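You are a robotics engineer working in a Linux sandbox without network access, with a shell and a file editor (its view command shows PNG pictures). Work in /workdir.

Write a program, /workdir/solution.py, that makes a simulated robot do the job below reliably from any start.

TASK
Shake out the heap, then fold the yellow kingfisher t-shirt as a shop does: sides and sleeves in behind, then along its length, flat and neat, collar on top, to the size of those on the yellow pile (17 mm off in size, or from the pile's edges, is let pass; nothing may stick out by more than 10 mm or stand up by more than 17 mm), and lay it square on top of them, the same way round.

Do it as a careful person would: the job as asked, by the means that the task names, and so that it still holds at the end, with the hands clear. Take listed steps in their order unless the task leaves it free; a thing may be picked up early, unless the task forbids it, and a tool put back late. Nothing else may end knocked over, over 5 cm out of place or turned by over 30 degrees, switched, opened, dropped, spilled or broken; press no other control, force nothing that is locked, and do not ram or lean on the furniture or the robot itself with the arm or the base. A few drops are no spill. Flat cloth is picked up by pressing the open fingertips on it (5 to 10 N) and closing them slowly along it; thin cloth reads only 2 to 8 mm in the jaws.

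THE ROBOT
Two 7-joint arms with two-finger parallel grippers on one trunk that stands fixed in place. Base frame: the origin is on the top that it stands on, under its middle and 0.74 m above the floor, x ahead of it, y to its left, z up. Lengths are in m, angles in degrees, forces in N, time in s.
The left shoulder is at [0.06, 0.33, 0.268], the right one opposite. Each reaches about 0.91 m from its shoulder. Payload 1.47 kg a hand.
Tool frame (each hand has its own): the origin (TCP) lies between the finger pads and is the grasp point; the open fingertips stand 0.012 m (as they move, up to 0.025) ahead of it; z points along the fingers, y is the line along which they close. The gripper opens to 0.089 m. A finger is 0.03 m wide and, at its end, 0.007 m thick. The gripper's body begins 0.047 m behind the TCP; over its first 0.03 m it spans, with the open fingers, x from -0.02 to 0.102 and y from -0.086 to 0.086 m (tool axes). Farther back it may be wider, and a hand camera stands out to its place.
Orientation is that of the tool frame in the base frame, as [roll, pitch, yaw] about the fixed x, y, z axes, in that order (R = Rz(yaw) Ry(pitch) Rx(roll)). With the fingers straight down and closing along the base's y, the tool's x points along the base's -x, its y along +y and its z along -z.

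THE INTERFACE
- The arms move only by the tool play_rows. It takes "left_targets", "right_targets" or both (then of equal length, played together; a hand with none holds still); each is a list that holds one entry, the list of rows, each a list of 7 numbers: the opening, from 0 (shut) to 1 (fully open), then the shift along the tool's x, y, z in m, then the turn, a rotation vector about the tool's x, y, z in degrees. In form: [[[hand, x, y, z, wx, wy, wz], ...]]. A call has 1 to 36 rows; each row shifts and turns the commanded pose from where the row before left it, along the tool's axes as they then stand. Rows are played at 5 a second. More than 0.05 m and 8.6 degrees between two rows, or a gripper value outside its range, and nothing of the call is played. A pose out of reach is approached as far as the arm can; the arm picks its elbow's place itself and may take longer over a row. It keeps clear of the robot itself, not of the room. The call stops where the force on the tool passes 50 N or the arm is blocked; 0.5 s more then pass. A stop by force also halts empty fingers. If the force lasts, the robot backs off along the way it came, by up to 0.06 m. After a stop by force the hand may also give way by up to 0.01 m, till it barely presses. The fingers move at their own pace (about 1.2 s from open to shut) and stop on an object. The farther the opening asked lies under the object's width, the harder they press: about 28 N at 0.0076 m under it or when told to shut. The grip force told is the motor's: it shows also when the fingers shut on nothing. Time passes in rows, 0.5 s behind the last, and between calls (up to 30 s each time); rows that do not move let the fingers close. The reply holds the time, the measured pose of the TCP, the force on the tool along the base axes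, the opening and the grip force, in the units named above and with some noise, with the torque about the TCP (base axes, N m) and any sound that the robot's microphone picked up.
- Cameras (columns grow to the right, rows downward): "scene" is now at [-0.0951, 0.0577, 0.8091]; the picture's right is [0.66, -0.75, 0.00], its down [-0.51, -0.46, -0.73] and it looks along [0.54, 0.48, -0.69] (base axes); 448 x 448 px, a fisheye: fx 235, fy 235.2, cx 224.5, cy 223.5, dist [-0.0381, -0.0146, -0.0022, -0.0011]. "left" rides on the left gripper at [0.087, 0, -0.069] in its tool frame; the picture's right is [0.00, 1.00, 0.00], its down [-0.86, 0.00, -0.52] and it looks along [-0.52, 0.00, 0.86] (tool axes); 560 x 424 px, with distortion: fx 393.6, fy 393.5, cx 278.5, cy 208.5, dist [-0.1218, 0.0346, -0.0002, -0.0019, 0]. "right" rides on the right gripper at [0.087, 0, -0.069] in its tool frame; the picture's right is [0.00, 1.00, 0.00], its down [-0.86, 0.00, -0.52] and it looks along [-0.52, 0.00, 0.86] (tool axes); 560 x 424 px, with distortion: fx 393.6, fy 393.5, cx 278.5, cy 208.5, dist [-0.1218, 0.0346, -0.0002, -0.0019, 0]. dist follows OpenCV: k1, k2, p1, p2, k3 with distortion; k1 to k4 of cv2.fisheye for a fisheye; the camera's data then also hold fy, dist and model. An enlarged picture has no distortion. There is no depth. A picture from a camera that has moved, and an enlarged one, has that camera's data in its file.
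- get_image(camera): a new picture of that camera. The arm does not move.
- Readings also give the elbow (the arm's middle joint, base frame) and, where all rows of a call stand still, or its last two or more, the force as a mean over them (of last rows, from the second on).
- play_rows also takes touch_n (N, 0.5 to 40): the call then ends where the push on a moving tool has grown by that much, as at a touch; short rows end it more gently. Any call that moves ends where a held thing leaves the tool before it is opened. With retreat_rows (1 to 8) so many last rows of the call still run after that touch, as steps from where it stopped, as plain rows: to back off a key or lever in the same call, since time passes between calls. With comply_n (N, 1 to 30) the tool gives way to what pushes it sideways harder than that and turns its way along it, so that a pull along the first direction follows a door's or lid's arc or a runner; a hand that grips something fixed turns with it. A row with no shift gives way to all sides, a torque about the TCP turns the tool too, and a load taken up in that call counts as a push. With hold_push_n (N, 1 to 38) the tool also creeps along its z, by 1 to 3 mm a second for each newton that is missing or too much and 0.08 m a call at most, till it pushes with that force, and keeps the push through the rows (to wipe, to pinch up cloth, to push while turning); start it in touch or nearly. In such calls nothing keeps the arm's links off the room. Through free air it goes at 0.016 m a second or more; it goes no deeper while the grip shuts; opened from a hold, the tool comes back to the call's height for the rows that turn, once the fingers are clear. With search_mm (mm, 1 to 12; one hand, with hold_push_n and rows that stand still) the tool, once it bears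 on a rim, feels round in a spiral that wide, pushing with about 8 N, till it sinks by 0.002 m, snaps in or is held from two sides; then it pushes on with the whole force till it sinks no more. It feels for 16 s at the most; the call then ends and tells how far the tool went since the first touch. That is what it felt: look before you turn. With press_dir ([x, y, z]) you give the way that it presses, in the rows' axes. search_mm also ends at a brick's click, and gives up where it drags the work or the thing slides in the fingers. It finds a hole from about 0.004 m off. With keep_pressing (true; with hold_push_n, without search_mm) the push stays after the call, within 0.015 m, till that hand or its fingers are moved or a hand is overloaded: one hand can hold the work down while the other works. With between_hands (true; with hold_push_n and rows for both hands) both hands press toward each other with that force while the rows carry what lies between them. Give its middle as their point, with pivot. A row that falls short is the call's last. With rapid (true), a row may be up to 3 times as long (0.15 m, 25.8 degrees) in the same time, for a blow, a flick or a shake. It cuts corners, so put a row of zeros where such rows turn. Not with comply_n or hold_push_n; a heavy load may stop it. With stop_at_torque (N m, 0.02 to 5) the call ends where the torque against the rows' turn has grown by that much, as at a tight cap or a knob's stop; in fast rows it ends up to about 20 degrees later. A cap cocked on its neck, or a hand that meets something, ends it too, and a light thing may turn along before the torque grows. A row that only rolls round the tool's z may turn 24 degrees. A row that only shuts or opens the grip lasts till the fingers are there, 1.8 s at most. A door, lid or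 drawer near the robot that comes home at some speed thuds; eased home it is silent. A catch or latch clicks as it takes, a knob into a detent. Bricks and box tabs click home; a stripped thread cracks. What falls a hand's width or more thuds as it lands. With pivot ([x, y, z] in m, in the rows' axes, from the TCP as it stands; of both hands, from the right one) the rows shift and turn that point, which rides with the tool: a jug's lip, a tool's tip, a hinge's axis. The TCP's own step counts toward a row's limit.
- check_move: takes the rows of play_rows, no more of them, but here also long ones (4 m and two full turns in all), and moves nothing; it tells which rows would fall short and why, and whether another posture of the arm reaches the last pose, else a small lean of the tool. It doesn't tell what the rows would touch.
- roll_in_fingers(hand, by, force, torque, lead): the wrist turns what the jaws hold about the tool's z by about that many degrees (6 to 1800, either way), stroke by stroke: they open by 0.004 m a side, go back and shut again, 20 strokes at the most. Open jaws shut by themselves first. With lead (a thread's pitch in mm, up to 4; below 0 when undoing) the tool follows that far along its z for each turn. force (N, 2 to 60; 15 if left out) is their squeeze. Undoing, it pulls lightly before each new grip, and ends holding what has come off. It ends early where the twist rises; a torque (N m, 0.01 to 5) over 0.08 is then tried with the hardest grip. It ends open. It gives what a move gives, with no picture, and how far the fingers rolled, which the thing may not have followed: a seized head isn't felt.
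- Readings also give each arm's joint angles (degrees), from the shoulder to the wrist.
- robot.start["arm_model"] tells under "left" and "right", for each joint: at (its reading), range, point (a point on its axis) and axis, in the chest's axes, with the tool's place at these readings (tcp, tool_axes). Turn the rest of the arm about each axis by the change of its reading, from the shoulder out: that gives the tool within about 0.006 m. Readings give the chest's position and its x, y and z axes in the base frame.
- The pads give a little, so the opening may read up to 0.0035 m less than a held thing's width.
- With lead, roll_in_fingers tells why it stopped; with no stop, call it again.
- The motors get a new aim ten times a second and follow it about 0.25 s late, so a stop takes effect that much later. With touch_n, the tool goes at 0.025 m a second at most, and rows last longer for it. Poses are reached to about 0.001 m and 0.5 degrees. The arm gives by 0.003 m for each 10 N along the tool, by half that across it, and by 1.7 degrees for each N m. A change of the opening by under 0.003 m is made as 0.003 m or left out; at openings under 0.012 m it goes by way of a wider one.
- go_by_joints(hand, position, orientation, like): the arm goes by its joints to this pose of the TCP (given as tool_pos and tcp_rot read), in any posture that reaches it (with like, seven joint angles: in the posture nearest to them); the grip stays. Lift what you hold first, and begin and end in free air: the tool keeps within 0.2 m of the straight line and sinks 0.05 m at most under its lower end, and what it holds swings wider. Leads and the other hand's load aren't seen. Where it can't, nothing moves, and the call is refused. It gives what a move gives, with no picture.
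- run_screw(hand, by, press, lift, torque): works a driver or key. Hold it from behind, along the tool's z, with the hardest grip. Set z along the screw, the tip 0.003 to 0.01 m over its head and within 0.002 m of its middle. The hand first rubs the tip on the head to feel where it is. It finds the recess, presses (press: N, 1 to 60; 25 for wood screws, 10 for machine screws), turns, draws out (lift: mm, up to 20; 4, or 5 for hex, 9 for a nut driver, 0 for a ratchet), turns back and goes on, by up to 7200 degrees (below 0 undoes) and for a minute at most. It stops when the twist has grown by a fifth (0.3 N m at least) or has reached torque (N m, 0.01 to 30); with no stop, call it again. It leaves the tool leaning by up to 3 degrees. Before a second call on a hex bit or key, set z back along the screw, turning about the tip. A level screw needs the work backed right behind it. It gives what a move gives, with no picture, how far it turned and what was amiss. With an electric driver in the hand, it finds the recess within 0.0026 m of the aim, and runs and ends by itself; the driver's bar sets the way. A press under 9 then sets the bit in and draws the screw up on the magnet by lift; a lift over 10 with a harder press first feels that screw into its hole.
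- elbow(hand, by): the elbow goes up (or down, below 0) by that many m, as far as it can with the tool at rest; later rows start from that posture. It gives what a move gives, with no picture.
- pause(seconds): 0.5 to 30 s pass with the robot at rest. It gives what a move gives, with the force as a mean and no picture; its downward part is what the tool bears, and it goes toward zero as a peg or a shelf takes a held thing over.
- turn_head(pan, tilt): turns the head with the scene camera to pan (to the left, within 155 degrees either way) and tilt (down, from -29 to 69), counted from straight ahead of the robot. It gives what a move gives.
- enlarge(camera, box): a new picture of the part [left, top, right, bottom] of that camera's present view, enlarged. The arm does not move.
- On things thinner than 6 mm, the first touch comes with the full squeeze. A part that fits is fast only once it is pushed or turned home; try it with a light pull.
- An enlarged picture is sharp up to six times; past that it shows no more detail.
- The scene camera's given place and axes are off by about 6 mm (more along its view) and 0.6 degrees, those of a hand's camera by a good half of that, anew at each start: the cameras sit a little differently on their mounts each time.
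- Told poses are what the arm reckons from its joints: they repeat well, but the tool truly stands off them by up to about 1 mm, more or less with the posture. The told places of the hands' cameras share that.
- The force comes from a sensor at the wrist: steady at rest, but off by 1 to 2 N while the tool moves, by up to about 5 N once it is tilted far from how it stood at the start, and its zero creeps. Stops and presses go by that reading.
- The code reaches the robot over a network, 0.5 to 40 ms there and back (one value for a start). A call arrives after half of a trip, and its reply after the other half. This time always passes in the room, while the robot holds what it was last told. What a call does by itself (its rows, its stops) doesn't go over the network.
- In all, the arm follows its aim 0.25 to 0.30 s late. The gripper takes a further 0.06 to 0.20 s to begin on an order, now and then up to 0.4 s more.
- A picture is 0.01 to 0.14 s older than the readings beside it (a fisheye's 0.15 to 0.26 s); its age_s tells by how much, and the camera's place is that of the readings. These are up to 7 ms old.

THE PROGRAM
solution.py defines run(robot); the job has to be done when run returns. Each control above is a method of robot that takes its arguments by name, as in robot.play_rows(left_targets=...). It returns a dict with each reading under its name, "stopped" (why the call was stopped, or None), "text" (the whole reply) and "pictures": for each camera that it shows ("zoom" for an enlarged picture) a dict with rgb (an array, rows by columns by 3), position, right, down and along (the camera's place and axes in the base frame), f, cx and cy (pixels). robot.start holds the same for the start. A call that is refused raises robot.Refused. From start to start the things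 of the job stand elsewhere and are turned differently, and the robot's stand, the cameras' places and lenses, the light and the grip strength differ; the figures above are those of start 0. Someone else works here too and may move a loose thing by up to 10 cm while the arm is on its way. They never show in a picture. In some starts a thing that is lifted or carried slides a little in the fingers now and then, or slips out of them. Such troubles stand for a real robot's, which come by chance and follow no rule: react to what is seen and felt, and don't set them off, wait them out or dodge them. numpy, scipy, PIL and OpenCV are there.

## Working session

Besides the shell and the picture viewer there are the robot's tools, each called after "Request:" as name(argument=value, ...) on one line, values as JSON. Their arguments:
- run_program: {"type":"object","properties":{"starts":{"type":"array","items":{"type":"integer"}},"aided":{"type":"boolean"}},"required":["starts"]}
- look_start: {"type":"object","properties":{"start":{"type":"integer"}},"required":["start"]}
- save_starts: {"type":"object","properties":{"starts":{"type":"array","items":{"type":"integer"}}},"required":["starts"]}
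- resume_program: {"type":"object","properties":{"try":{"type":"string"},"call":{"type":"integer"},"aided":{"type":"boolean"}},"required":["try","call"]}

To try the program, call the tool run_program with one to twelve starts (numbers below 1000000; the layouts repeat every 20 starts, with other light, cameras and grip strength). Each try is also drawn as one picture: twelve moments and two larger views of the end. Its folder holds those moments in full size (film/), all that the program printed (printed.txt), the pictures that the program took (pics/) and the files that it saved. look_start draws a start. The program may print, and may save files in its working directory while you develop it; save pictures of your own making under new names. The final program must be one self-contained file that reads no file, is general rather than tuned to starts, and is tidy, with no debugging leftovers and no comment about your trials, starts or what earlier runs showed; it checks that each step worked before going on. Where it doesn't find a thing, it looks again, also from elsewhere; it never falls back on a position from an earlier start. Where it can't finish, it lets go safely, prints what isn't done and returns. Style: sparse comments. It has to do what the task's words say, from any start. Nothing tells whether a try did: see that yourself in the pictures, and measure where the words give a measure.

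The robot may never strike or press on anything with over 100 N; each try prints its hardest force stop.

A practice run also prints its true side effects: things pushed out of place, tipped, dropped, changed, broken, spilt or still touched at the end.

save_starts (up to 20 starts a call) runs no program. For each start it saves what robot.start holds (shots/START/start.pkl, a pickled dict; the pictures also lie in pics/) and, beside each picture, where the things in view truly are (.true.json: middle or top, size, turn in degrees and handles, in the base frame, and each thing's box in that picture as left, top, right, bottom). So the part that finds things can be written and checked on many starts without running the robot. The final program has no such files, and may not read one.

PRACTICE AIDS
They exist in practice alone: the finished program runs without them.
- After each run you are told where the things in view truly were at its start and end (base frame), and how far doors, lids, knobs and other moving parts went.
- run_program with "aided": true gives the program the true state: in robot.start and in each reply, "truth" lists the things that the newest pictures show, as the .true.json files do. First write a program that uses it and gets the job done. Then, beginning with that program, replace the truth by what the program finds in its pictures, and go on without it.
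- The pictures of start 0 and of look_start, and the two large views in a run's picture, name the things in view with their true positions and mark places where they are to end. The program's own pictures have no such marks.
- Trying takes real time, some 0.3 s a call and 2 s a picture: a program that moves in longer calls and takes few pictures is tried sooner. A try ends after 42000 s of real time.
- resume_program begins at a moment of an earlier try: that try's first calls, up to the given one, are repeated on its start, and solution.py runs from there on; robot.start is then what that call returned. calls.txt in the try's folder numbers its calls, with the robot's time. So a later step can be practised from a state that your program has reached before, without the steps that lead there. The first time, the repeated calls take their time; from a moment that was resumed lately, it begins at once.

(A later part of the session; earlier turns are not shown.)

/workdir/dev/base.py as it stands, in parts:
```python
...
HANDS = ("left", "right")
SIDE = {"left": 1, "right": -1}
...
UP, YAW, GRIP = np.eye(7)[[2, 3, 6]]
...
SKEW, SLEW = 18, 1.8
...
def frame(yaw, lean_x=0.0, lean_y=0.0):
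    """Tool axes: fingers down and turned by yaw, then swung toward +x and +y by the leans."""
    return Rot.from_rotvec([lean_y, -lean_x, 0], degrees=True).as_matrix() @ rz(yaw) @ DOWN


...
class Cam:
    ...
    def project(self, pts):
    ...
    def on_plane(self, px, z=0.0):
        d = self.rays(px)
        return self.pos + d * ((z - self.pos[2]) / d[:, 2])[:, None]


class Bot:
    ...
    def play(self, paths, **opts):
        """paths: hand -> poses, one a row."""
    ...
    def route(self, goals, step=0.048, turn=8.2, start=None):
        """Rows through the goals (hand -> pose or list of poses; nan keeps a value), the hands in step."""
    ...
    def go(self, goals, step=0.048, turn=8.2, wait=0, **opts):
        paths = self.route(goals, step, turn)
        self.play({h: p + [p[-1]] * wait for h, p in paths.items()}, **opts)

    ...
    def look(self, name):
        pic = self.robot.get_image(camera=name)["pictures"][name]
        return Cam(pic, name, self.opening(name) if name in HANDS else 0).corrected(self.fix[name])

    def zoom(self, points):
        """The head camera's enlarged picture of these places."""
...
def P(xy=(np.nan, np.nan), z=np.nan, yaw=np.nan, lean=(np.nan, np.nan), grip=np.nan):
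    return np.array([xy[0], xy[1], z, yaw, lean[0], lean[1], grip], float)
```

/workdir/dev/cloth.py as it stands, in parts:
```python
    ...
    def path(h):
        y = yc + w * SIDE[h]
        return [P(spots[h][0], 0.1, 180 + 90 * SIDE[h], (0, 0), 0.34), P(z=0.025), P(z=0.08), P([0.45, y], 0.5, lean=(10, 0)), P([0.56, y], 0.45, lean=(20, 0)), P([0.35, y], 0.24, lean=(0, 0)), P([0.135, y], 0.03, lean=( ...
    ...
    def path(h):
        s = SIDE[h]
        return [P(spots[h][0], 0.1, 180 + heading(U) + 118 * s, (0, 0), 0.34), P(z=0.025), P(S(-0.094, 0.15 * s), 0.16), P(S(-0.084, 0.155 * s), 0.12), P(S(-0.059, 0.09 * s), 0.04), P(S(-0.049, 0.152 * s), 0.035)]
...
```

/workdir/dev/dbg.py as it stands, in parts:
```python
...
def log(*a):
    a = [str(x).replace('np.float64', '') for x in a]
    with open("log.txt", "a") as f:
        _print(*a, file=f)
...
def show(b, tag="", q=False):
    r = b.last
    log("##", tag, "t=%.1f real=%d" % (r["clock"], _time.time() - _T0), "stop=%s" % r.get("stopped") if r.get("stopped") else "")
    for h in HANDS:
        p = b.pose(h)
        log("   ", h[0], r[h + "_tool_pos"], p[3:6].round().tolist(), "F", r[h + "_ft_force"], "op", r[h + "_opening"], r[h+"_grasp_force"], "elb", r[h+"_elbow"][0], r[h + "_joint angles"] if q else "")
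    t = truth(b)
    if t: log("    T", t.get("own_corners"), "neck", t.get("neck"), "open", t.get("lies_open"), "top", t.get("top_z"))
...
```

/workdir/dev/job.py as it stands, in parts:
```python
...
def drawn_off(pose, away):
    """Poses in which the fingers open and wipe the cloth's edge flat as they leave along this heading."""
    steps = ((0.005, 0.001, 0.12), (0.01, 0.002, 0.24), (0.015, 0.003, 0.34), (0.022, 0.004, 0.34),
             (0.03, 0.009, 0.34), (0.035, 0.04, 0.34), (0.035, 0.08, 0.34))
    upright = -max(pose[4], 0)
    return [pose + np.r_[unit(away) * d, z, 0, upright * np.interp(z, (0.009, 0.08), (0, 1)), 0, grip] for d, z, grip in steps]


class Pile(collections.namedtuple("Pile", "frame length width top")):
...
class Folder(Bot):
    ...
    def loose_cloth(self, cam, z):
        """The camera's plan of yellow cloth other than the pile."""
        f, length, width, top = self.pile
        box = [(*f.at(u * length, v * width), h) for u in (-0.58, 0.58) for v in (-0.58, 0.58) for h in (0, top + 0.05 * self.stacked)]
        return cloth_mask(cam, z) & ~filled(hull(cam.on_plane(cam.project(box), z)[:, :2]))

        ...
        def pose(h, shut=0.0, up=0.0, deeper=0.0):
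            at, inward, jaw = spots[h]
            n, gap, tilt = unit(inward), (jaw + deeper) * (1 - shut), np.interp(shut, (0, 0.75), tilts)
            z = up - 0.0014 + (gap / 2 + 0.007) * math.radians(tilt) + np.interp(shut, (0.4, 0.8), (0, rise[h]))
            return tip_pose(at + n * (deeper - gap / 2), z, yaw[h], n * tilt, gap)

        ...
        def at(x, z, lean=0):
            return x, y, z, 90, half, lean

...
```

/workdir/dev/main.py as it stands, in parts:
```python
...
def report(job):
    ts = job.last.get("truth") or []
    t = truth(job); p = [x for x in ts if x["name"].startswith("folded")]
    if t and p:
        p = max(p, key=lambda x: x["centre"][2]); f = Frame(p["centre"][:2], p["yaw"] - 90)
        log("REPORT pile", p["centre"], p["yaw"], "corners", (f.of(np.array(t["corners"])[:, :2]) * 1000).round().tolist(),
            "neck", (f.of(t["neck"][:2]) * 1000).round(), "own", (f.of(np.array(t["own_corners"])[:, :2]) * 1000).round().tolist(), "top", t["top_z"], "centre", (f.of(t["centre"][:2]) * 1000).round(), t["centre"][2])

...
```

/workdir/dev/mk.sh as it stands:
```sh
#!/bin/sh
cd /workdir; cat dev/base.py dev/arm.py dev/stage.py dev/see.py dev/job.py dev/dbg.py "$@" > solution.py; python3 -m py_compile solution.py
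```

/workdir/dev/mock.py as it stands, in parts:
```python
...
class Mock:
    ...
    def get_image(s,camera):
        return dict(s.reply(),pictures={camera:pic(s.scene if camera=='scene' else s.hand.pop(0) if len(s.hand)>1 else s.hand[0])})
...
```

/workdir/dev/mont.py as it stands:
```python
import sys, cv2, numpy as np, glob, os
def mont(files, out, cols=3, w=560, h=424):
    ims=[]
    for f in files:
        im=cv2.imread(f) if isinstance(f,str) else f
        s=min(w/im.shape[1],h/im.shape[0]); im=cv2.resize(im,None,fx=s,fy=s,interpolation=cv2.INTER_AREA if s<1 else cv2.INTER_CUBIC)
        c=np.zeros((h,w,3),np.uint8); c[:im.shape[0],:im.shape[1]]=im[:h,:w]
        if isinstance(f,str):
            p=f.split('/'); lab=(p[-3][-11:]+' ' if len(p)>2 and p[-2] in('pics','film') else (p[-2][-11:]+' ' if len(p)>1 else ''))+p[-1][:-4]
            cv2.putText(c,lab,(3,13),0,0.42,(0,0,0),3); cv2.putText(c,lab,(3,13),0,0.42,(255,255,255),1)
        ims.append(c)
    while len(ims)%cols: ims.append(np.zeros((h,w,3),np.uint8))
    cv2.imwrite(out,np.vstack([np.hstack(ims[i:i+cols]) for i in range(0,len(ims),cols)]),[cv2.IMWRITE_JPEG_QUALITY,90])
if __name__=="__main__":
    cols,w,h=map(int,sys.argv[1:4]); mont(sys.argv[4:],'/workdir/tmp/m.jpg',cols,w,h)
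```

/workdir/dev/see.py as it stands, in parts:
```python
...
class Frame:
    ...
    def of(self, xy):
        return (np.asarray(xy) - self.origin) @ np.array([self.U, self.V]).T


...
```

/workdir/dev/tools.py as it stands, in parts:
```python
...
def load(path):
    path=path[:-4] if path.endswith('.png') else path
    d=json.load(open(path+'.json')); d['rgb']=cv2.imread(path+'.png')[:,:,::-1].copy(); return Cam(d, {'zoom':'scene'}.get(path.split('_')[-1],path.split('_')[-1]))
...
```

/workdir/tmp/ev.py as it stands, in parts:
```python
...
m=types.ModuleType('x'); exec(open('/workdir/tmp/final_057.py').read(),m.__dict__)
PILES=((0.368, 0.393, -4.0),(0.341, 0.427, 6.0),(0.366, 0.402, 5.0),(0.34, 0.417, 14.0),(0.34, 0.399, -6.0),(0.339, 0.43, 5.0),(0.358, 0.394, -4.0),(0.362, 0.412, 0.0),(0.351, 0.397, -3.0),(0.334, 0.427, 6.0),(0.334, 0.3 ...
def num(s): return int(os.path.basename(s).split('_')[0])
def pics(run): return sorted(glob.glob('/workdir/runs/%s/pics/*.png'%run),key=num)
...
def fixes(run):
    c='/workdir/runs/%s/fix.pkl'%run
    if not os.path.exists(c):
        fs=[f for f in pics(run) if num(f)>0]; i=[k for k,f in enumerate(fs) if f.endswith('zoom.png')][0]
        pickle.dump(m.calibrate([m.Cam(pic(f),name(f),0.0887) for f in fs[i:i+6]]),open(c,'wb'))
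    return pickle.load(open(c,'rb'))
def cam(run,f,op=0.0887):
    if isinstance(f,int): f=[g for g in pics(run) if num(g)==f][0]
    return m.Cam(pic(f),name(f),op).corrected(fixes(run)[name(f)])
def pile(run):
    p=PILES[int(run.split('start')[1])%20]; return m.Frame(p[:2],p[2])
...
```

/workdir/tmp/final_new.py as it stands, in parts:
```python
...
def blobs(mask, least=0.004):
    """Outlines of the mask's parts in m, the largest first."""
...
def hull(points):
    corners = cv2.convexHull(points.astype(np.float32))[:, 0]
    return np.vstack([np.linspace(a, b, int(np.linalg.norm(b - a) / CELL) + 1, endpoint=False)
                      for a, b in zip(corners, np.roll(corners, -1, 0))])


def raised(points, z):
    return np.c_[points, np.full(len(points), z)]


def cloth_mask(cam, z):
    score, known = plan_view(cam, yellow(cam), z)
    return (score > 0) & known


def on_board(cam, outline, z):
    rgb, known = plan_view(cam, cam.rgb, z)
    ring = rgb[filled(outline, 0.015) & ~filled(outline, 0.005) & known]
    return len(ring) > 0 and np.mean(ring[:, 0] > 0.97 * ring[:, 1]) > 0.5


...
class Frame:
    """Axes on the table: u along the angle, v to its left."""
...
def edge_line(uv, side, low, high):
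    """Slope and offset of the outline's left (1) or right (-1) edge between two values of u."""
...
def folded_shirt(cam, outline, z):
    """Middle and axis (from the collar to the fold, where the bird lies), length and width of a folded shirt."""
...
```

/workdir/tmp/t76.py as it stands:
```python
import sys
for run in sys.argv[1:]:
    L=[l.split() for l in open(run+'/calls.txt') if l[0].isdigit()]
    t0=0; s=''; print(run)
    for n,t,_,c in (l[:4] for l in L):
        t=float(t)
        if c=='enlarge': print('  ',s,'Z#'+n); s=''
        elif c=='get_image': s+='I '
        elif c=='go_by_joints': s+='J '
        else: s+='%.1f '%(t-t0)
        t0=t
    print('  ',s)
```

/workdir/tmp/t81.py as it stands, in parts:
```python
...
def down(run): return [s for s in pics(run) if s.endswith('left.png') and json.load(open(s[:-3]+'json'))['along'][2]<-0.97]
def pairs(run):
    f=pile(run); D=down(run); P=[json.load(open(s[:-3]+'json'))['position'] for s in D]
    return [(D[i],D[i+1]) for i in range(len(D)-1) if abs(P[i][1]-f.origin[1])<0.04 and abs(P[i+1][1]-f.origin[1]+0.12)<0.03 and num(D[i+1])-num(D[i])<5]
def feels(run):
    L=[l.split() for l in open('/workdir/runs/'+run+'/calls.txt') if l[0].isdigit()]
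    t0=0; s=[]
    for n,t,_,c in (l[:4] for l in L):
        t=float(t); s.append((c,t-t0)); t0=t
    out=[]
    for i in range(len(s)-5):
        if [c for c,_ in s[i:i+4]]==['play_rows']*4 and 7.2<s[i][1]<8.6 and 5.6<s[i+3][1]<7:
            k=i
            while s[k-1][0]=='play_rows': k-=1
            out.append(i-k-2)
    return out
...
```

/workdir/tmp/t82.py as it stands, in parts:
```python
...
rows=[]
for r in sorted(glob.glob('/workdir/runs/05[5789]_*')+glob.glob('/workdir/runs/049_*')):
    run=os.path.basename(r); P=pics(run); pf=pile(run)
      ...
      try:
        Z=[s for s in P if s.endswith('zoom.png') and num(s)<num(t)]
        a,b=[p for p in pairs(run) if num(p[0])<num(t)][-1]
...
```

```bash
cd /workdir && python3 tmp/ev.py runs/062_* && python3 tmp/t76.py runs/062_start1212 runs/062_start1213 runs/062_start1201
```

```text
062_start1200 pic 249 u -128  106 v  -97   99 W 195 L 233 [183, 185, 192, 192, 182] 
062_start1201 pic 256 u -112  117 v  -87  101 W 188 L 229 [169, 177, 185, 184, 183] 
062_start1202 pic 240 u -116  115 v  -97   94 W 191 L 231 [172, 175, 185, 186, 185] 
062_start1203 pic 281 u -114  112 v  -93   91 W 184 L 226 [172, 177, 183, 181, 178] 
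062_start1206 pic 248 u -113  114 v -102   89 W 191 L 227 [173, 180, 184, 186, 185] 
062_start1207 pic 261 u -127  105 v  -87   99 W 186 L 232 [174, 179, 185, 183, 177] 
062_start1209 pic 260 u -115  119 v  -98   96 W 194 L 234 [173, 175, 188, 193, 186] 
062_start1212 pic 320 u -119  119 v  -98   95 W 193 L 238 [176, 183, 188, 189, 186] 
062_start1213 pic 279 u -112  116 v  -94  100 W 194 L 228 [175, 181, 189, 192, 186] 
062_start1214 pic 242 u -126  111 v  -89   94 W 183 L 237 [176, 176, 182, 181, 177] 
062_start1217 pic 276 u -115  118 v  -96  102 W 198 L 233 [177, 190, 196, 197, 190] 
062_start1219 pic 286 u -118  107 v  -95   94 W 189 L 225 [177, 181, 186, 187, 182] 
runs/062_start1212
   1.3 J J I  Z#5
    Z#6
   J I J I J J I J I J I J I J 1.0 0.8 0.8 0.8 0.8 0.8 0.8 0.8 0.8 0.8 0.8 0.8 0.8 0.8 1.3 J I  Z#38
   J I J J J 1.2  Z#45
   1.5 2.4 3.8 0.9 0.9 0.8 0.8 1.0 0.8 0.8 0.8 0.8 2.4  Z#59
   5.6 1.8 1.4 J J I  Z#66
   J J 1.3  Z#70
   1.4 2.4 3.5 2.4  Z#75
   7.1 2.0 1.6 J J I  Z#82
   J J 1.2  Z#86
   1.6 2.4 4.2 2.5  Z#91
   4.8 2.0 2.0 J J I  Z#98
   J J 7.9 1.0 J J I  Z#106
   J J 1.6  Z#110
   1.5 2.4 3.0 2.8 1.9 8.7 4.0 1.0 J J I  Z#122
   J J 1.6  Z#126
   1.5 2.4 3.0 2.0 1.8 7.9 4.0 1.8 J J I  Z#138
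   J J 2.0  Z#142
   1.5 3.0 0.8 1.6 1.8 2.2 J J I  Z#152
   I  Z#154
   J J 2.0  Z#158
   1.4 2.7 1.1 1.2 2.5  Z#164
   3.8 3.3 2.0 J J I  Z#171
   J 7.9 2.6 1.1 J J I J I J 1.1 0.8 0.8 0.8 0.8 0.9 0.8 0.8 0.8 0.8 0.9 1.7 0.8 0.7 1.5 J I  Z#199
   J J 1.2  Z#203
   1.4 2.5 1.0 I I 1.2 2.2 1.2 1.2 J J I  Z#216
   J I J I J 1.0 0.8 0.8 0.8 0.8 0.8 0.8 0.8 0.8 0.8 0.8 0.8 0.8 0.8 1.2 J I  Z#239
   J J 1.2  Z#243
   1.5 2.4 1.6 I I 3.0  Z#250
   4.2  Z#252
   3.9 2.2 2.8 J J 1.0 0.8 0.8 0.8 0.8 0.8 1.0 7.8 0.8 1.0 6.2 1.0 6.1 1.0 J 5.9 1.0 J 5.9 1.0 J 5.8 1.0 J I J I 
runs/062_start1213
   1.2 J J I  Z#5
    Z#6
   J I J I J J I J I J I J I J 1.5 0.8 0.8 0.7 0.8 0.7 0.8 0.8 0.7 0.8 0.8 0.7 0.8 0.7 1.4 J I  Z#38
   J I J J J 1.2  Z#45
   1.4 2.4 4.0 0.7 0.8 0.7 0.8 0.8 0.7 0.9 0.9 0.8 2.3  Z#59
   5.4 1.8 1.4 J J I  Z#66
   J J 1.3  Z#70
   1.4 2.4 3.2 2.5  Z#75
   7.2 2.0 1.4 J J I  Z#82
   J J 1.9  Z#86
   1.5 2.3 4.3 2.5  Z#91
   4.8 2.0 2.8 J J I  Z#98
   J J 7.2 1.1 J J I  Z#106
   J J 1.4  Z#110
   1.4 2.9 3.0 2.8 1.7 7.9 4.7 1.7 J J I  Z#122
   J J 1.4  Z#126
   1.4 3.0 3.3 2.8 2.3 7.8 4.0 0.9 J J I  Z#138
   J J 1.3  Z#142
   1.5 2.9 1.2 0.8 0.7 1.8 1.4 J J I  Z#153
   I  Z#155
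   J J 2.0  Z#159
   1.4 2.4 1.2 1.2 1.5  Z#165
   3.6 3.6 1.1 J J I  Z#172
   J 8.5 2.4 1.1 J J I J I J 1.1 0.8 1.5 0.8 0.7 0.8 0.8 0.7 0.8 0.7 0.8 0.8 0.7 0.8 1.3 J I  Z#200
   J J 1.1  Z#204
   1.4 2.4 1.0 I I 2.8  Z#211
   4.0  Z#213
   3.8 2.7 3.0 J J 0.9 0.8 0.7 0.8 0.8 0.9 7.8 0.9 1.0 6.6 0.9 6.4 1.0 J 6.1 1.2 J 5.8 1.0 J 5.8 0.9 J I J I 
runs/062_start1201
   1.2 J J I  Z#5
    Z#6
   J I J I J J I J I J I J I J 0.9 0.8 0.8 0.8 0.7 0.8 0.8 0.7 0.8 0.8 0.8 0.7 1.3 J I  Z#36
   J I J J J 1.2  Z#43
   1.4 2.4 4.0 0.7 0.8 0.8 0.8 0.7 0.8 0.8 0.7 0.9 0.8 2.3  Z#58
   5.5 1.8 1.4 J J I  Z#65
   J J 1.2  Z#69
   1.4 2.4 3.4 2.5  Z#74
   7.2 2.0 1.4 J J I  Z#81
   J J 2.0  Z#85
   1.5 2.4 4.5 2.5  Z#90
   4.8 2.0 2.7 J J I  Z#97
   J J 7.8 0.9 J J I  Z#105
   J J 1.5  Z#109
   1.5 2.9 3.2 2.7 2.0 7.8 4.7 1.0 J J I  Z#121
   J J 1.4  Z#125
   1.5 2.4 3.3 2.0 1.8 7.9 4.2 1.0 J J I  Z#137
   J J 1.2  Z#141
   1.5 2.4 1.7  Z#145
   3.6 3.0 2.1 J J I  Z#152
   J 7.9 2.4 1.7 J J I J I J 1.0 0.8 0.7 0.8 0.8 0.8 0.7 0.8 0.8 0.7 0.8 0.8 1.2 J I  Z#178
   J J 1.2  Z#182
   1.4 2.7 1.5 I I 2.8  Z#189
   4.2  Z#191
   3.7 2.2 3.0 J J 0.9 0.8 0.8 0.7 0.8 1.0 7.8 0.7 1.0 6.2 1.0 6.4 0.9 J 5.8 0.9 J 5.8 1.0 J 5.8 1.0 J I J I 
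```

View /workdir/tmp/m.jpg

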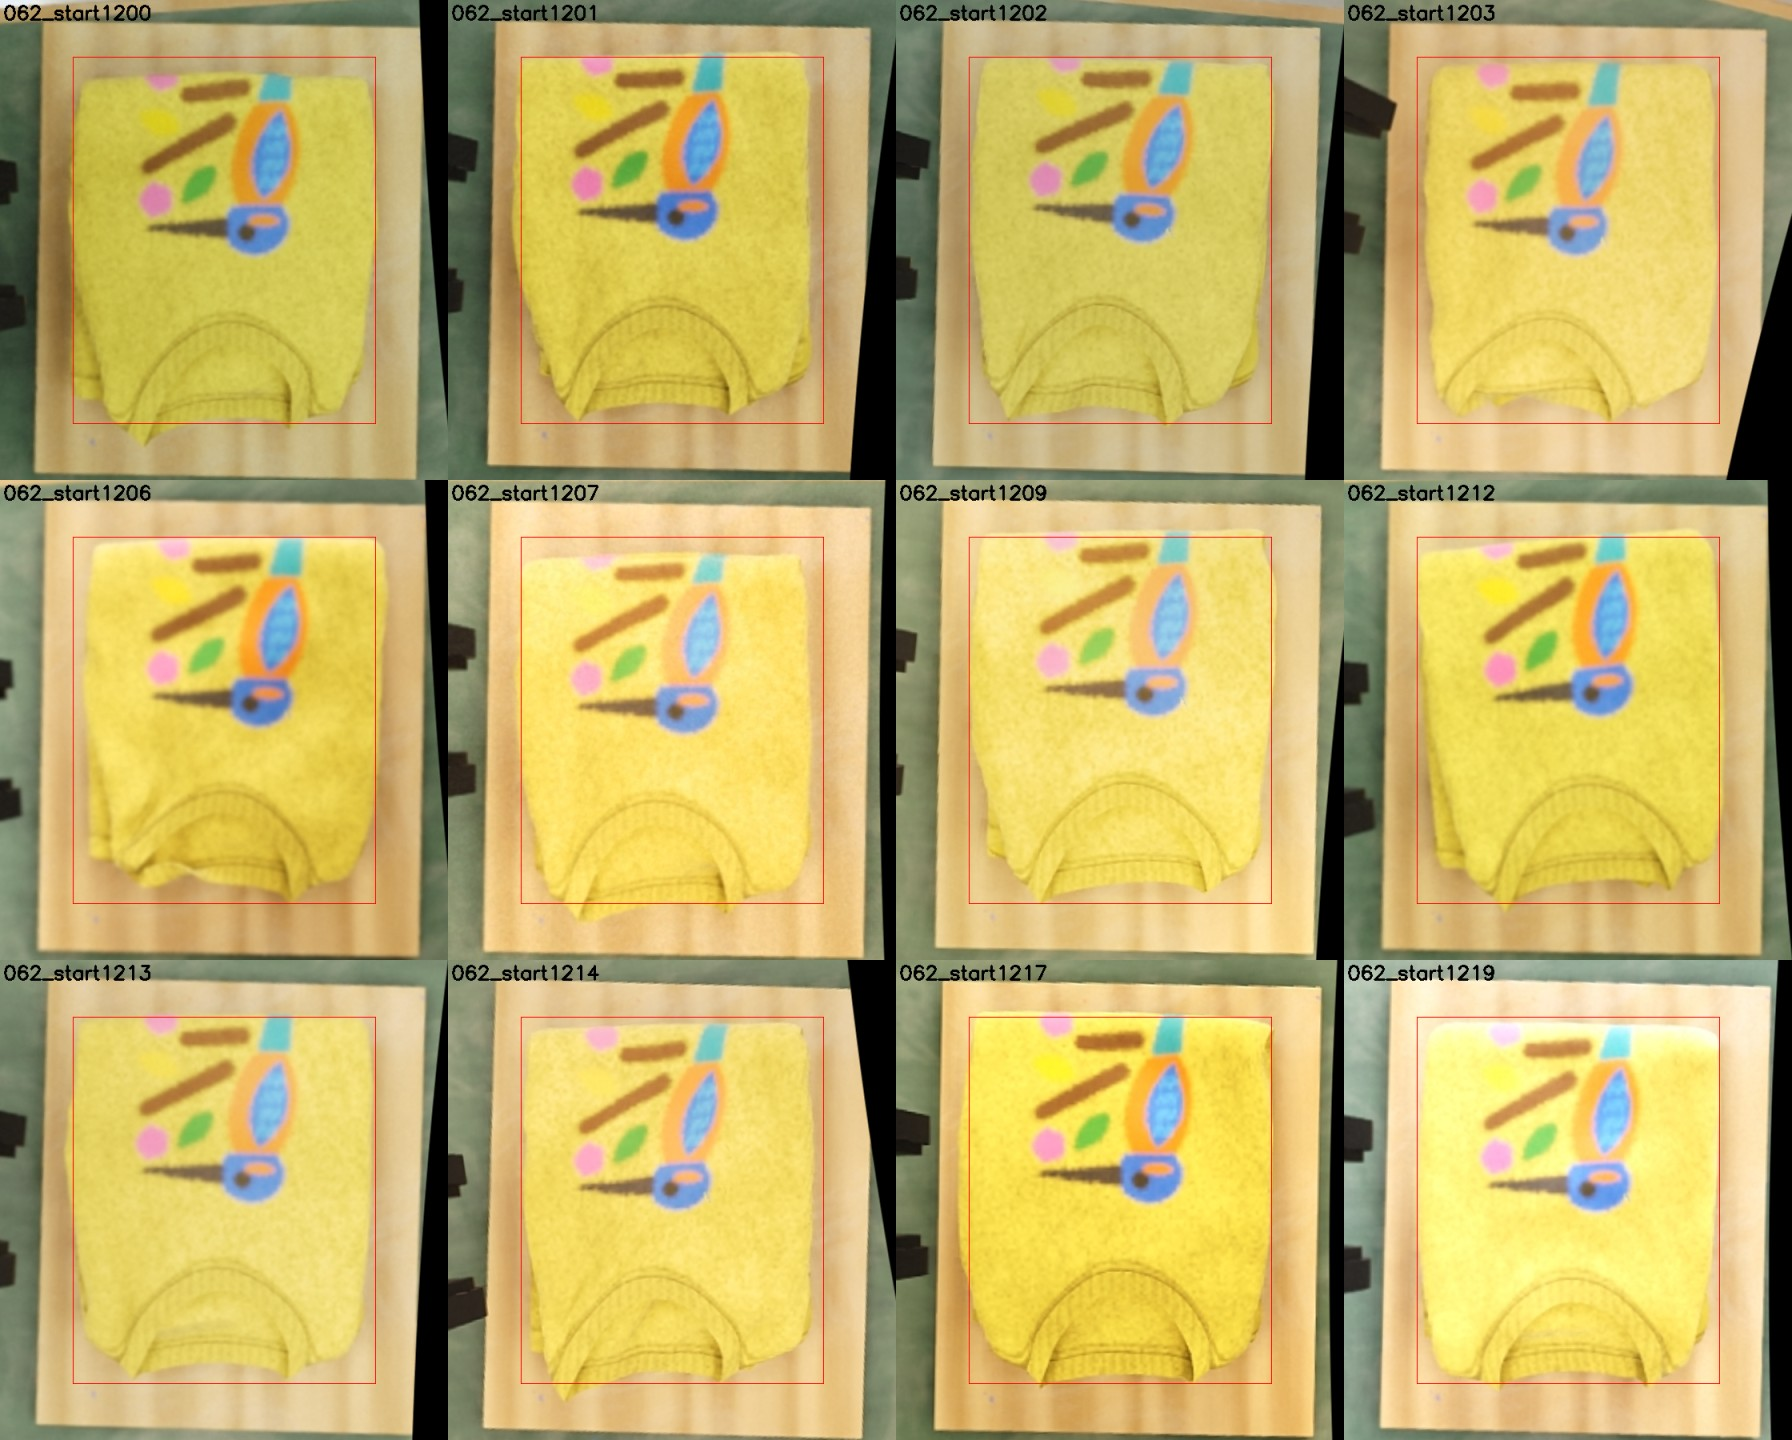

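```bash
cd /workdir && python3 - <<'EOF'
import glob,re,ast,numpy as np
for d in sorted(glob.glob('runs/04[3-8]_*')+glob.glob('runs/05[0-6]_*')):
    try: L=open(d+'/log.txt').read().split('\n')
    except: continue
    def T(tag):
        idx=[i for i,l in enumerate(L) if l.startswith('## '+tag+' t')]
        if not idx: return None
        l=L[idx[-1]+3]
        if not l.strip().startswith('T'): return None
        return np.array(ast.literal_eval(l[l.index('[['):l.index(']]')+2])), [re.search(r'op (\S+) (\S+)',L[idx[-1]+k]).groups() for k in (1,2)], re.search(r'F (\[.*?\])',L[idx[-1]+1]).group(1), float(re.search(r't=(\S+)',L[idx[-1]]).group(1))
    a,b=T('laid'),T('released')
    if a is None or b is None: continue
    rep=[l for l in L if l.startswith('REPORT')]
    print(d[5:],'drag x',((b[0]-a[0])[:,0]*1000).round(),a[1],a[2],'dt %.1f'%(b[3]-a[3]),[re.search(r'corners (\[\[.*?\], \[.*?\])',r).group(1) for r in rep])
EOF
cat > tmp/t83.py <<'EOF'
import sys,math; sys.path.insert(0,'/workdir/tmp')
from t81 import *
rows=[]
for r in sorted(glob.glob('/workdir/runs/05[5789]_*')+glob.glob('/workdir/runs/049_*')+glob.glob('/workdir/runs/06[2-9]_*')):
    run=os.path.basename(r); P=pics(run); pf=pile(run)
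    try:
        tops=[s for s in down(run) if abs(json.load(open(s[:-3]+'json'))['position'][1]-pf.origin[1])<0.03]
        t=tops[-1]
        a,b=[p for p in pairs(run) if num(p[0])<num(t)][-1]
        Z=[s for s in P if s.endswith('zoom.png') and num(b)<num(s)<num(t)]
        top=cam(run,a); found=[m.hull(o) for o in m.blobs(m.cloth_mask(top,0.05),0.01) if m.on_board(top,o,0.05)]
        z=0.046
        pl=m.Pile(*m.folded_shirt(top,m.hull(top.on_plane(top.project(m.raised(found[0],0.05)),z)[:,:2]),z),z)
        job=types.SimpleNamespace(pile=pl,stacked=False); loose=lambda c,z:m.Folder.loose_cloth(job,c,z)
        c=cam(run,Z[-4]); o=m.blobs(loose(c,0.01))[0]; f,L,W=m.folded_shirt(c,m.hull(o),0.01)
        c=cam(run,Z[-2]); h=m.blobs(loose(c,0.1))[0]
        tw,off=m.edge_line(f.of(h)[:,::-1],-1,-0.06,0.06)
        c=cam(run,t); o=[o for o in m.blobs(m.cloth_mask(c,0.068),0.01) if np.linalg.norm(o.mean(0)-pf.origin)<0.1][0]
        uv=pf.of(o)
        C=[l.split() for l in open(r+'/calls.txt') if l[0].isdigit()]
        k=max(i for i,l in enumerate(C) if l[3]=='enlarge'); T=np.diff([float(l[1]) for l in C]).round(1)
        rows.append((1000*L,1000*pf.of(pl.frame.origin)[0],1000*off,math.degrees(tw),T[k+1],1000*uv[:,0].min(),1000*m.edge_line(uv[:,::-1],1,-0.07,0.07)[1]))
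        print(run,'L %3.0f pile du %4.1f hangoff %4.0f tw %4.1f rel %.1f -> tip %4.0f fold %4.0f'%rows[-1],T[k-9:k+3])
    except Exception as e: print(run,'x',repr(e))
R=np.array(rows); print(R.mean(0).round(1),R.std(0).round(1)); print(np.corrcoef(R.T)[5:].round(2))
EOF
python3 tmp/t83.py
```

```text
045_start601 drag x [ 0. -7. -2. -1.] [('0.0047', '19.9'), ('0.0061', '15.7')] [0.4, -1.2, 9.1] dt 2.2 ['[[96.0, -92.0], [100.0, 84.0]', '[[111.0, -91.0], [108.0, 83.0]']
045_start604 drag x [ -1. -18.   0.   1.] [('0.0053', '27.8'), ('0.0036', '28.3')] [-0.9, -3.2, 13.3] dt 2.6 ['[[103.0, 86.0], [-92.0, 87.0]', '[[106.0, 88.0], [-92.0, 88.0]']
045_start608 drag x [ 1. -1.  0. -1.] [('0.004', '20.0'), ('0.0043', '20.1')] [-1.3, -0.8, 17.6] dt 2.1 ['[[119.0, -71.0], [103.0, 103.0]', '[[118.0, -78.0], [105.0, 102.0]']
045_start609 drag x [ 0. -6. -2. -2.] [('0.0048', '27.5'), ('0.004', '27.3')] [-2.4, -1.7, 15.2] dt 2.6 ['[[111.0, -78.0], [96.0, 99.0]', '[[120.0, -76.0], [106.0, 95.0]']
045_start617 drag x [ -1. -13.   1.  -3.] [('0.004', '27.7'), ('0.0044', '28.5')] [-0.3, -0.8, 5.6] dt 2.1 ['[[104.0, -96.0], [116.0, 78.0]', '[[108.0, -94.0], [118.0, 79.0]']
048_start622 drag x [ -2. -16.  -2.  -3.] [('0.0061', '11.9'), ('0.004', '26.0')] [-1.0, -2.5, 13.6] dt 2.2 ['[[110.0, -74.0], [101.0, 90.0]', '[[119.0, -75.0], [105.0, 89.0]']
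048_start625 drag x [ 0.  0. -1. -3.] [('0.0053', '28.1'), ('0.004', '27.9')] [-2.3, -0.4, 14.2] dt 2.2 ['[[113.0, -77.0], [103.0, 98.0]', '[[116.0, -77.0], [108.0, 97.0]']
048_start626 drag x [ -4. -11.   0.  -1.] [('0.0061', '8.8'), ('0.0061', '8.7')] [-1.0, -0.7, 5.2] dt 2.3 ['[[107.0, -82.0], [97.0, 89.0]', '[[109.0, -83.0], [98.0, 88.0]']
048_start628 drag x [ 0. -5.  0. -1.] [('0.004', '28.1'), ('0.004', '28.0')] [-3.4, -0.9, 21.6] dt 2.1 ['[[107.0, 76.0], [-97.0, 78.0]', '[[105.0, 85.0], [-88.0, 83.0]']
048_start632 drag x [-3. -7. -3. -5.] [('0.0053', '16.7'), ('0.0036', '25.6')] [-6.1, -1.1, 20.8] dt 2.2 ['[[110.0, -76.0], [97.0, 104.0]', '[[118.0, -76.0], [101.0, 104.0]']
048_start634 drag x [-1. -9.  0. -1.] [('0.0043', '27.5'), ('0.0043', '28.2')] [-0.5, 0.3, 7.5] dt 2.2 ['[[94.0, 95.0], [-91.0, 86.0]', '[[94.0, 94.0], [-91.0, 86.0]']
048_start637 drag x [ -5. -13.  -9. -12.] [('0.0044', '18.3'), ('0.0048', '27.8')] [-3.6, -1.1, 18.1] dt 2.1 ['[[109.0, -84.0], [97.0, 103.0]', '[[114.0, -83.0], [97.0, 102.0]']
048_start639 drag x [ -1. -19.  -1.   0.] [('0.0053', '17.8'), ('0.0048', '18.5')] [-0.9, 0.1, 5.8] dt 2.2 ['[[107.0, -92.0], [108.0, 91.0]', '[[112.0, -93.0], [111.0, 90.0]']
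051_start723 drag x [-9. -2. -5. -5.] [('0.0048', '28.3'), ('0.0033', '27.7')] [-2.5, 1.5, 16.9] dt 2.0 ['[[83.0, -107.0], [110.0, 59.0]', '[[89.0, -111.0], [115.0, 57.0]']
054_start723 drag x [-1. -6. -3. -4.] [('0.0051', '27.9'), ('0.0039', '27.6')] [-0.2, -1.5, 18.9] dt 2.1 ['[[95.0, -82.0], [100.0, 86.0]', '[[110.0, -81.0], [100.0, 90.0]']
056_start833 drag x [ 0. -3. -1. -5.] [('0.0053', '28.0'), ('0.0063', '17.5')] [0.9, -1.0, 9.8] dt 2.9 ['[[98.0, -89.0], [109.0, 83.0]', '[[103.0, -88.0], [113.0, 81.0]']
049_start720 L 223 pile du -0.5 hangoff  115 tw -6.1 rel 2.6 -> tip -117 fold  108 [1.5 2.3 1.5 0.  0.  2.9 0.1 4.  0.  3.8 2.6 2.7]
049_start721 L 220 pile du -0.1 hangoff  114 tw -1.3 rel 2.9 -> tip -116 fold  108 [1.4 2.5 1.5 0.  0.1 2.8 0.  4.3 0.  3.9 2.9 2.2]
049_start723 L 221 pile du -1.4 hangoff  111 tw -0.6 rel 2.5 -> tip -122 fold  105 [1.6 2.4 1.1 0.  0.  2.9 0.  4.3 0.  3.8 2.5 2. ]
049_start724 L 219 pile du -1.5 hangoff  113 tw 15.8 rel 2.1 -> tip -114 fold  112 [1.4 2.5 1.1 0.  0.  2.8 0.  3.9 0.  3.9 2.1 2.3]
049_start727 L 225 pile du -0.7 hangoff  117 tw  1.5 rel 2.7 -> tip -115 fold  111 [1.4 2.4 1.7 0.  0.  2.8 0.  4.1 0.  3.9 2.7 2.8]
049_start734 L 226 pile du -0.5 hangoff  120 tw -1.1 rel 2.0 -> tip -118 fold  110 [1.4 2.3 1.2 0.  0.1 2.7 0.  4.3 0.  3.8 2.  2.2]
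055_start829 L 229 pile du -2.0 hangoff  123 tw -7.1 rel 2.2 -> tip -119 fold  116 [1.5 2.4 1.  0.  0.  2.8 0.1 4.3 0.1 3.8 2.2 2.3]
055_start830 L 222 pile du -1.0 hangoff  115 tw -4.8 rel 2.1 -> tip -111 fold  114 [1.4 2.4 1.  0.  0.  2.9 0.  4.9 0.  3.9 2.1 2.2]
055_start831 L 226 pile du -0.7 hangoff  115 tw  5.0 rel 2.1 -> tip -117 fold  112 [1.4 2.3 1.4 0.  0.1 2.7 0.  3.9 0.  3.8 2.1 2.1]
055_start833 L 222 pile du -3.0 hangoff   96 tw 11.0 rel 2.1 -> tip -109 fold   82 [1.2 1.1 1.1 0.  0.  2.7 0.  4.  0.  3.9 2.1 2.1]
055_start835 L 225 pile du -0.3 hangoff  117 tw  1.2 rel 2.1 -> tip -110 fold  117 [1.4 2.4 1.4 0.  0.1 2.7 0.  4.3 0.  4.3 2.1 2.7]
055_start836 L 220 pile du -0.6 hangoff  114 tw -0.2 rel 2.0 -> tip -116 fold  105 [1.5 2.4 1.7 0.1 0.  2.8 0.  4.1 0.  4.4 2.  2.9]
057_start900 L 224 pile du -0.4 hangoff  100 tw  6.2 rel 2.1 -> tip -108 fold  120 [1.4 2.3 1.  0.  0.  2.8 0.  4.1 0.  3.8 2.1 2. ]
057_start901 L 226 pile du  0.8 hangoff  116 tw  5.3 rel 2.2 -> tip -109 fold  119 [1.5 2.4 1.  0.  0.1 2.8 0.  4.4 0.  3.8 2.2 2.2]
057_start902 L 225 pile du -0.5 hangoff  120 tw  0.8 rel 2.7 -> tip -115 fold  115 [1.5 2.5 1.5 0.  0.  2.8 0.1 4.4 0.  3.9 2.7 2.8]
057_start903 L 230 pile du -2.0 hangoff  114 tw  5.1 rel 2.2 -> tip -120 fold  114 [1.5 2.4 1.5 0.  0.1 2.8 0.  4.1 0.  3.8 2.2 2.8]
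057_start905 L 224 pile du  0.1 hangoff  112 tw  2.8 rel 2.1 -> tip -108 fold  118 [1.5 2.9 1.6 0.  0.  2.8 0.1 4.3 0.  3.8 2.1 3. ]
057_start906 L 214 pile du -0.4 hangoff  115 tw -1.5 rel 2.4 -> tip -126 fold   98 [1.4 2.3 1.7 0.  0.1 2.7 0.1 4.3 0.  3.9 2.4 2.8]
057_start908 L 221 pile du -0.5 hangoff  110 tw -5.0 rel 2.1 -> tip -112 fold  117 [1.5 2.3 1.7 0.  0.1 3.  0.  4.2 0.1 3.8 2.1 2.1]
057_start912 L 222 pile du -0.1 hangoff  108 tw -2.8 rel 2.1 -> tip -113 fold  113 [1.5 2.3 1.5 0.  0.  2.8 0.  4.2 0.  3.8 2.1 2. ]
057_start913 L 219 pile du  1.3 hangoff  103 tw  1.0 rel 2.1 -> tip -110 fold  112 [1.5 2.4 1.5 0.  0.  3.7 0.  4.3 0.  3.8 2.1 2.4]
057_start917 L 219 pile du -0.4 hangoff  110 tw -0.1 rel 2.0 -> tip -117 fold  102 [1.4 2.3 1.4 0.  0.1 2.9 0.  4.3 0.  3.8 2.  3. ]
057_start918 L 223 pile du -2.5 hangoff  106 tw -5.0 rel 1.9 -> tip -111 fold  109 [1.4 2.4 0.9 0.  0.1 2.7 0.1 4.3 0.  4.  1.9 2.8]
057_start919 L 225 pile du  0.5 hangoff  119 tw  7.5 rel 2.1 -> tip -116 fold  114 [1.4 2.4 1.7 0.  0.  2.8 0.  3.9 0.  3.8 2.1 2.9]
058_start1000 L 220 pile du -0.5 hangoff  101 tw  7.5 rel 2.7 -> tip -114 fold  114 [1.4 2.5 0.9 0.  0.1 2.7 0.  4.1 0.  3.8 2.7 2.7]
058_start1004 L 226 pile du -0.8 hangoff  118 tw  6.5 rel 2.7 -> tip -116 fold  115 [1.4 2.3 1.1 0.  0.  2.8 0.  4.3 0.  3.7 2.7 2.9]
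058_start1006 L 223 pile du -1.1 hangoff  115 tw -7.9 rel 2.2 -> tip -114 fold  113 [1.5 2.4 1.2 0.  0.  2.8 0.  4.1 0.  3.8 2.2 2.8]
058_start1007 L 223 pile du -0.4 hangoff  107 tw  8.0 rel 2.1 -> tip -109 fold  118 [1.6 3.  1.2 0.  0.1 3.  0.  4.1 0.  4.  2.1 2.3]
058_start1009 L 223 pile du -0.3 hangoff  110 tw  2.9 rel 2.0 -> tip -112 fold  116 [1.5 2.3 1.1 0.  0.  2.8 0.  4.  0.1 3.7 2.  2.8]
058_start1010 L 223 pile du -1.0 hangoff  120 tw  3.9 rel 2.2 -> tip -117 fold  111 [1.4 2.5 1.1 0.  0.1 2.8 0.  4.3 0.  3.8 2.2 2.3]
058_start1011 L 228 pile du -0.0 hangoff  112 tw -1.7 rel 2.5 -> tip -114 fold  118 [1.5 2.3 1.  0.  0.  2.8 0.  4.1 0.  4.4 2.5 2. ]
058_start1012 L 224 pile du -0.3 hangoff  116 tw  2.5 rel 2.1 -> tip -113 fold  112 [1.5 2.4 1.2 0.  0.1 3.6 0.  4.  0.  3.9 2.1 2.9]
058_start1014 L 225 pile du -0.5 hangoff  119 tw -4.2 rel 2.3 -> tip -121 fold  112 [1.1 1.2 1.5 0.  0.  2.8 0.  4.1 0.  4.4 2.3 2.9]
058_start1015 L 219 pile du  0.6 hangoff  116 tw -1.3 rel 2.3 -> tip -108 fold  117 [1.4 2.4 1.1 0.  0.1 2.7 0.1 4.3 0.  4.  2.3 2. ]
058_start1016 L 228 pile du -0.8 hangoff  107 tw 13.1 rel 2.1 -> tip -118 fold  116 [1.5 2.5 1.6 0.  0.  2.9 0.  4.1 0.  4.  2.1 2.2]
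058_start1019 L 220 pile du  0.2 hangoff  122 tw -4.2 rel 2.2 -> tip -115 fold  103 [1.5 2.3 1.  0.1 0.  2.8 0.1 4.1 0.  3.8 2.2 2.2]
059_start1101 L 224 pile du  1.6 hangoff  109 tw 10.1 rel 2.1 -> tip -111 fold  116 [1.5 2.3 1.5 0.  0.  2.8 0.  4.1 0.  3.8 2.1 2.3]
059_start1102 L 221 pile du -6.8 hangoff  116 tw -5.1 rel 2.1 -> tip -129 fold  100 [1.4 2.4 1.4 0.  0.  2.8 0.  4.4 0.  3.8 2.1 2. ]
059_start1103 L 226 pile du  0.8 hangoff  118 tw  2.1 rel 2.2 -> tip -114 fold  114 [1.5 2.4 1.1 0.1 0.  2.8 0.  4.2 0.  3.9 2.2 2. ]
059_start1105 L 229 pile du -1.1 hangoff  124 tw -5.2 rel 2.2 -> tip -118 fold  112 [1.4 2.4 1.4 0.1 0.  2.8 0.  4.3 0.  3.8 2.2 2.1]
059_start1108 L 227 pile du -0.9 hangoff  115 tw -1.8 rel 2.7 -> tip -121 fold  112 [1.4 2.7 1.5 0.1 0.  2.9 0.1 4.3 0.  4.  2.7 2.8]
059_start1113 L 218 pile du -1.3 hangoff  113 tw  8.0 rel 2.1 -> tip -108 fold  110 [1.4 2.5 1.4 0.  0.  2.8 0.  4.1 0.  3.8 2.1 2.2]
059_start1117 L 226 pile du -0.2 hangoff  117 tw  6.8 rel 2.1 -> tip -120 fold  107 [2.2 2.4 1.1 0.  0.  2.9 0.  3.9 0.  3.8 2.1 3. ]
059_start1118 L 225 pile du -0.9 hangoff  107 tw  5.8 rel 2.1 -> tip -117 fold  117 [1.4 2.6 1.1 0.  0.  2.8 0.  3.9 0.  4.  2.1 2.7]
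062_start1200 L 222 pile du -1.4 hangoff  117 tw  0.5 rel 2.0 -> tip -128 fold  103 [1.4 2.3 0.9 0.  0.  2.8 0.  4.  0.  3.8 2.  2.7]
062_start1201 L 222 pile du  0.3 hangoff  117 tw  0.5 rel 2.2 -> tip -112 fold  116 [1.4 2.7 1.5 0.1 0.  2.8 0.1 4.2 0.1 3.7 2.2 3. ]
062_start1202 L 223 pile du  0.2 hangoff  112 tw  2.8 rel 2.4 -> tip -116 fold  112 [1.4 2.5 1.6 0.  0.1 2.8 0.  4.1 0.  3.9 2.4 2. ]
062_start1203 L 228 pile du -0.5 hangoff  124 tw -3.1 rel 2.1 -> tip -114 fold  111 [1.4 2.4 0.9 0.  0.  2.6 0.  4.7 0.  3.8 2.1 2.7]
062_start1206 L 226 pile du -1.2 hangoff  118 tw  3.7 rel 2.8 -> tip -113 fold  112 [1.4 2.5 1.6 0.  0.  2.8 0.1 4.3 0.  3.8 2.8 2.1]
062_start1207 L 215 pile du -0.8 hangoff  113 tw -2.3 rel 2.6 -> tip -127 fold  102 [2.2 2.3 1.5 0.  0.  2.8 0.  4.  0.  4.3 2.6 2.8]
062_start1209 L 218 pile du -0.3 hangoff  102 tw -0.1 rel 2.8 -> tip -115 fold  117 [1.5 2.9 1.  0.  0.1 2.8 0.  4.  0.  3.8 2.8 2.2]
062_start1212 L 222 pile du -0.5 hangoff  112 tw -0.3 rel 2.2 -> tip -119 fold  114 [1.5 2.4 1.6 0.  0.  3.  0.  4.2 0.  3.9 2.2 2.8]
062_start1213 L 228 pile du  0.6 hangoff  117 tw  4.1 rel 2.7 -> tip -112 fold  116 [1.4 2.4 1.  0.  0.1 2.8 0.  4.  0.1 3.8 2.7 3. ]
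062_start1214 L 221 pile du -1.0 hangoff  110 tw -8.0 rel 2.1 -> tip -126 fold  109 [1.4 2.5 1.2 0.  0.  2.8 0.  4.3 0.  3.8 2.1 3. ]
062_start1217 L 229 pile du -0.6 hangoff  113 tw -1.1 rel 2.4 -> tip -115 fold  117 [1.4 2.3 1.5 0.  0.  2.9 0.  4.  0.  3.8 2.4 2.8]
062_start1219 L 224 pile du -0.8 hangoff  113 tw -2.1 rel 2.1 -> tip -118 fold  105 [1.5 2.4 0.9 0.1 0.  2.8 0.  4.1 0.  3.9 2.1 3.1]
[ 223.3   -0.6  113.5    1.2    2.3 -115.6  111.4] [3.5 1.2 5.8 5.3 0.3 5.1 6.3]
[[ 0.12  0.42 -0.28  0.33 -0.1   1.    0.41]
 [ 0.43  0.46  0.1   0.1   0.08  0.41  1.  ]]
```

```bash
cd /workdir && grep enlarge runs/062_start1200/calls.txt | tail -1; grep enlarge runs/062_start1207/calls.txt | tail -1; cat > tmp/mk24.py <<'EOF'
import sys,pickle,os
sys.path.insert(0,'/workdir/tmp')
from ev import PILES
run,first,late=sys.argv[1],float(sys.argv[2]),int(sys.argv[3])
fix={k:v.round(6).tolist() for k,v in pickle.load(open('/workdir/runs/%s/fix.pkl'%run,'rb')).items()}
src=open('/workdir/dev/main.py').read()
head=src[:src.index('NAMES =')]
open('/workdir/dev/e24.py','w').write(head+'''
FIX, PILE, FIRST, LATE = %r, %r, %r, %r
def peek(job, tag):
    f = job.pile.frame
    job.zoom([(*f.at(u, v), z) for u in (-0.19, 0.15) for v in (-0.13, 0.13) for z in (0, 0.1)])
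    r = job.robot.get_image(camera="scene")
    job.last["truth"] = r.get("truth")
    show(job, tag); report(job)

def run(robot):
    job = Folder(robot)
    job.head = job.look("scene")
    job.fix = {k: np.array(v) for k, v in FIX.items()}
    job.pile = Pile(Frame(PILE[:2], PILE[2]), 0.22, 0.181, 0.046)
    log("VARIANT", FIRST, LATE)
    peek(job, "laid")
    job.aim = {h: job.pose(h) for h in HANDS}
    paths = job.route({h: drawn_off(job.aim[h], PILE[2] - 1.8 + 180 - SKEW * s) for h, s in SIDE.items()})
    for h in HANDS:
        p = np.array(paths[h]); g = np.r_[[FIRST] * LATE, p[:, 6]][:len(p)]; p[:, 6] = np.maximum(g, FIRST)
        paths[h] = [job.aim[h] + GRIP * FIRST] * (FIRST > 0) + list(p)
    job.play(paths)
    peek(job, "released"); job.look("left"); job.look("right")
    job.go({"left": P(job.pile.frame.at(0.03, 0.1), 0.25, lean=(0, 0)), "right": P((0.4, 0.05), 0.25, lean=(0, 0))})
    peek(job, "up")
''' % (fix,PILES[int(run.split('start')[1])%20],first,late))
os.system('/workdir/dev/mk.sh dev/e24.py')
EOF
python3 tmp/mk24.py 062_start1200 0 0
```

```text
185 307.4 s enlarge
197 346.9 s enlarge
```

Request:
resume_program(try="062_start1200", call=186, aided=true)

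```text
start 1200: the program ran to its end; ended at 314 s after 11 calls; force stops 0; side effects: none; picture: runs/063_start1200/film.png
truly, at the start (base frame, m): yellow kingfisher t-shirt middle [0.281, 0.093, 0.032], its own corners (two of the hem, then the upper outer ends) [[0.285, 0.014, 0.001], [0.276, 0.086, 0.001], [0.379, 0.142, 0.001], [0.204, 0.038, 0.001]], the middle of its top edge [0.303, 0.177, 0.005], 21% lying open; folded yellow t-shirt middle [0.368, 0.393, 0.043], turned 86.0 degrees; folded yellow t-shirt middle [0.358, 0.394, 0.022], turned 84.0 degrees; shirt ware board middle [0.363, 0.389, 0.006], turned 85.0 degrees
truly, at the end (base frame, m): yellow kingfisher t-shirt middle [0.381, 0.392, 0.066], its own corners (two of the hem, then the upper outer ends) [[0.29, 0.394, 0.064], [0.27, 0.439, 0.061], [0.415, 0.35, 0.062], [0.371, 0.461, 0.076]], the middle of its top edge [0.265, 0.41, 0.057], 26% lying open; folded yellow t-shirt middle [0.368, 0.393, 0.043], turned 86.0 degrees; folded yellow t-shirt middle [0.358, 0.394, 0.022], turned 84.0 degrees; shirt ware board middle [0.363, 0.389, 0.006], turned 85.0 degrees
```

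```bash
cd /workdir && cp tmp/final_062.py solution.py; cat runs/063_*/log.txt | cut -c1-260
```

```text
VARIANT 0.0 0
## laid t=309.3 real=1231 
    l [0.3171, 0.4623, 0.0866] [247.0, -18.0, 8.0] F [-2.5, -0.1, 14.9] op 0.0048 18.5 elb 0.0501 
    r [0.2916, 0.3316, 0.086] [103.0, 12.0, 3.0] F [-0.1, -0.3, 4.3] op 0.0044 27.8 elb 0.137 
    T [[0.29, 0.393, 0.065], [0.287, 0.438, 0.079], [0.416, 0.35, 0.062], [0.372, 0.461, 0.074]] neck [0.281, 0.41, 0.084] open 0.23 top 0.098
REPORT pile [0.368, 0.393, 0.043] 86.0 corners [[98.0, 85.0], [-61.0, 87.0], [-65.0, -80.0], [99.0, -89.0]] neck [-88.  11.] own [[-78.0, -5.0], [-84.0, 39.0], [51.0, -40.0], [-1.0, 68.0]] top 0.098 centre [13. -0.] 0.066
## released t=311.4 real=1266 
    l [0.2839, 0.4762, 0.1619] [247.0, -18.0, 8.0] F [-0.1, 0.5, 0.2] op 0.0304 0.0 elb -0.0421 
    r [0.2568, 0.3242, 0.164] [103.0, 0.0, 3.0] F [0.2, -0.1, 0.6] op 0.0308 0.0 elb 0.1439 
    T [[0.29, 0.394, 0.064], [0.27, 0.439, 0.061], [0.415, 0.35, 0.062], [0.371, 0.461, 0.076]] neck [0.265, 0.41, 0.057] open 0.26 top 0.093
REPORT pile [0.368, 0.393, 0.043] 86.0 corners [[103.0, 86.0], [-92.0, 91.0], [-94.0, -79.0], [103.0, -90.0]] neck [-104.   10.] own [[-78.0, -4.0], [-101.0, 39.0], [50.0, -40.0], [-2.0, 68.0]] top 0.093 centre [13. -0.] 0.066
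## up t=314.1 real=1270 
    l [0.4041, 0.4919, 0.249] [246.0, -0.0, 0.0] F [-0.3, 0.4, 0.2] op 0.0304 0.1 elb -0.016 
    r [0.4002, 0.0504, 0.2492] [103.0, 0.0, -0.0] F [0.0, -0.2, 0.1] op 0.0308 0.0 elb 0.1191 
    T [[0.29, 0.394, 0.064], [0.27, 0.439, 0.061], [0.415, 0.35, 0.062], [0.371, 0.461, 0.076]] neck [0.265, 0.41, 0.057] open 0.26 top 0.093
REPORT pile [0.368, 0.393, 0.043] 86.0 corners [[103.0, 86.0], [-92.0, 91.0], [-94.0, -79.0], [103.0, -90.0]] neck [-104.   10.] own [[-78.0, -4.0], [-101.0, 39.0], [50.0, -40.0], [-2.0, 68.0]] top 0.093 centre [13. -0.] 0.066
```

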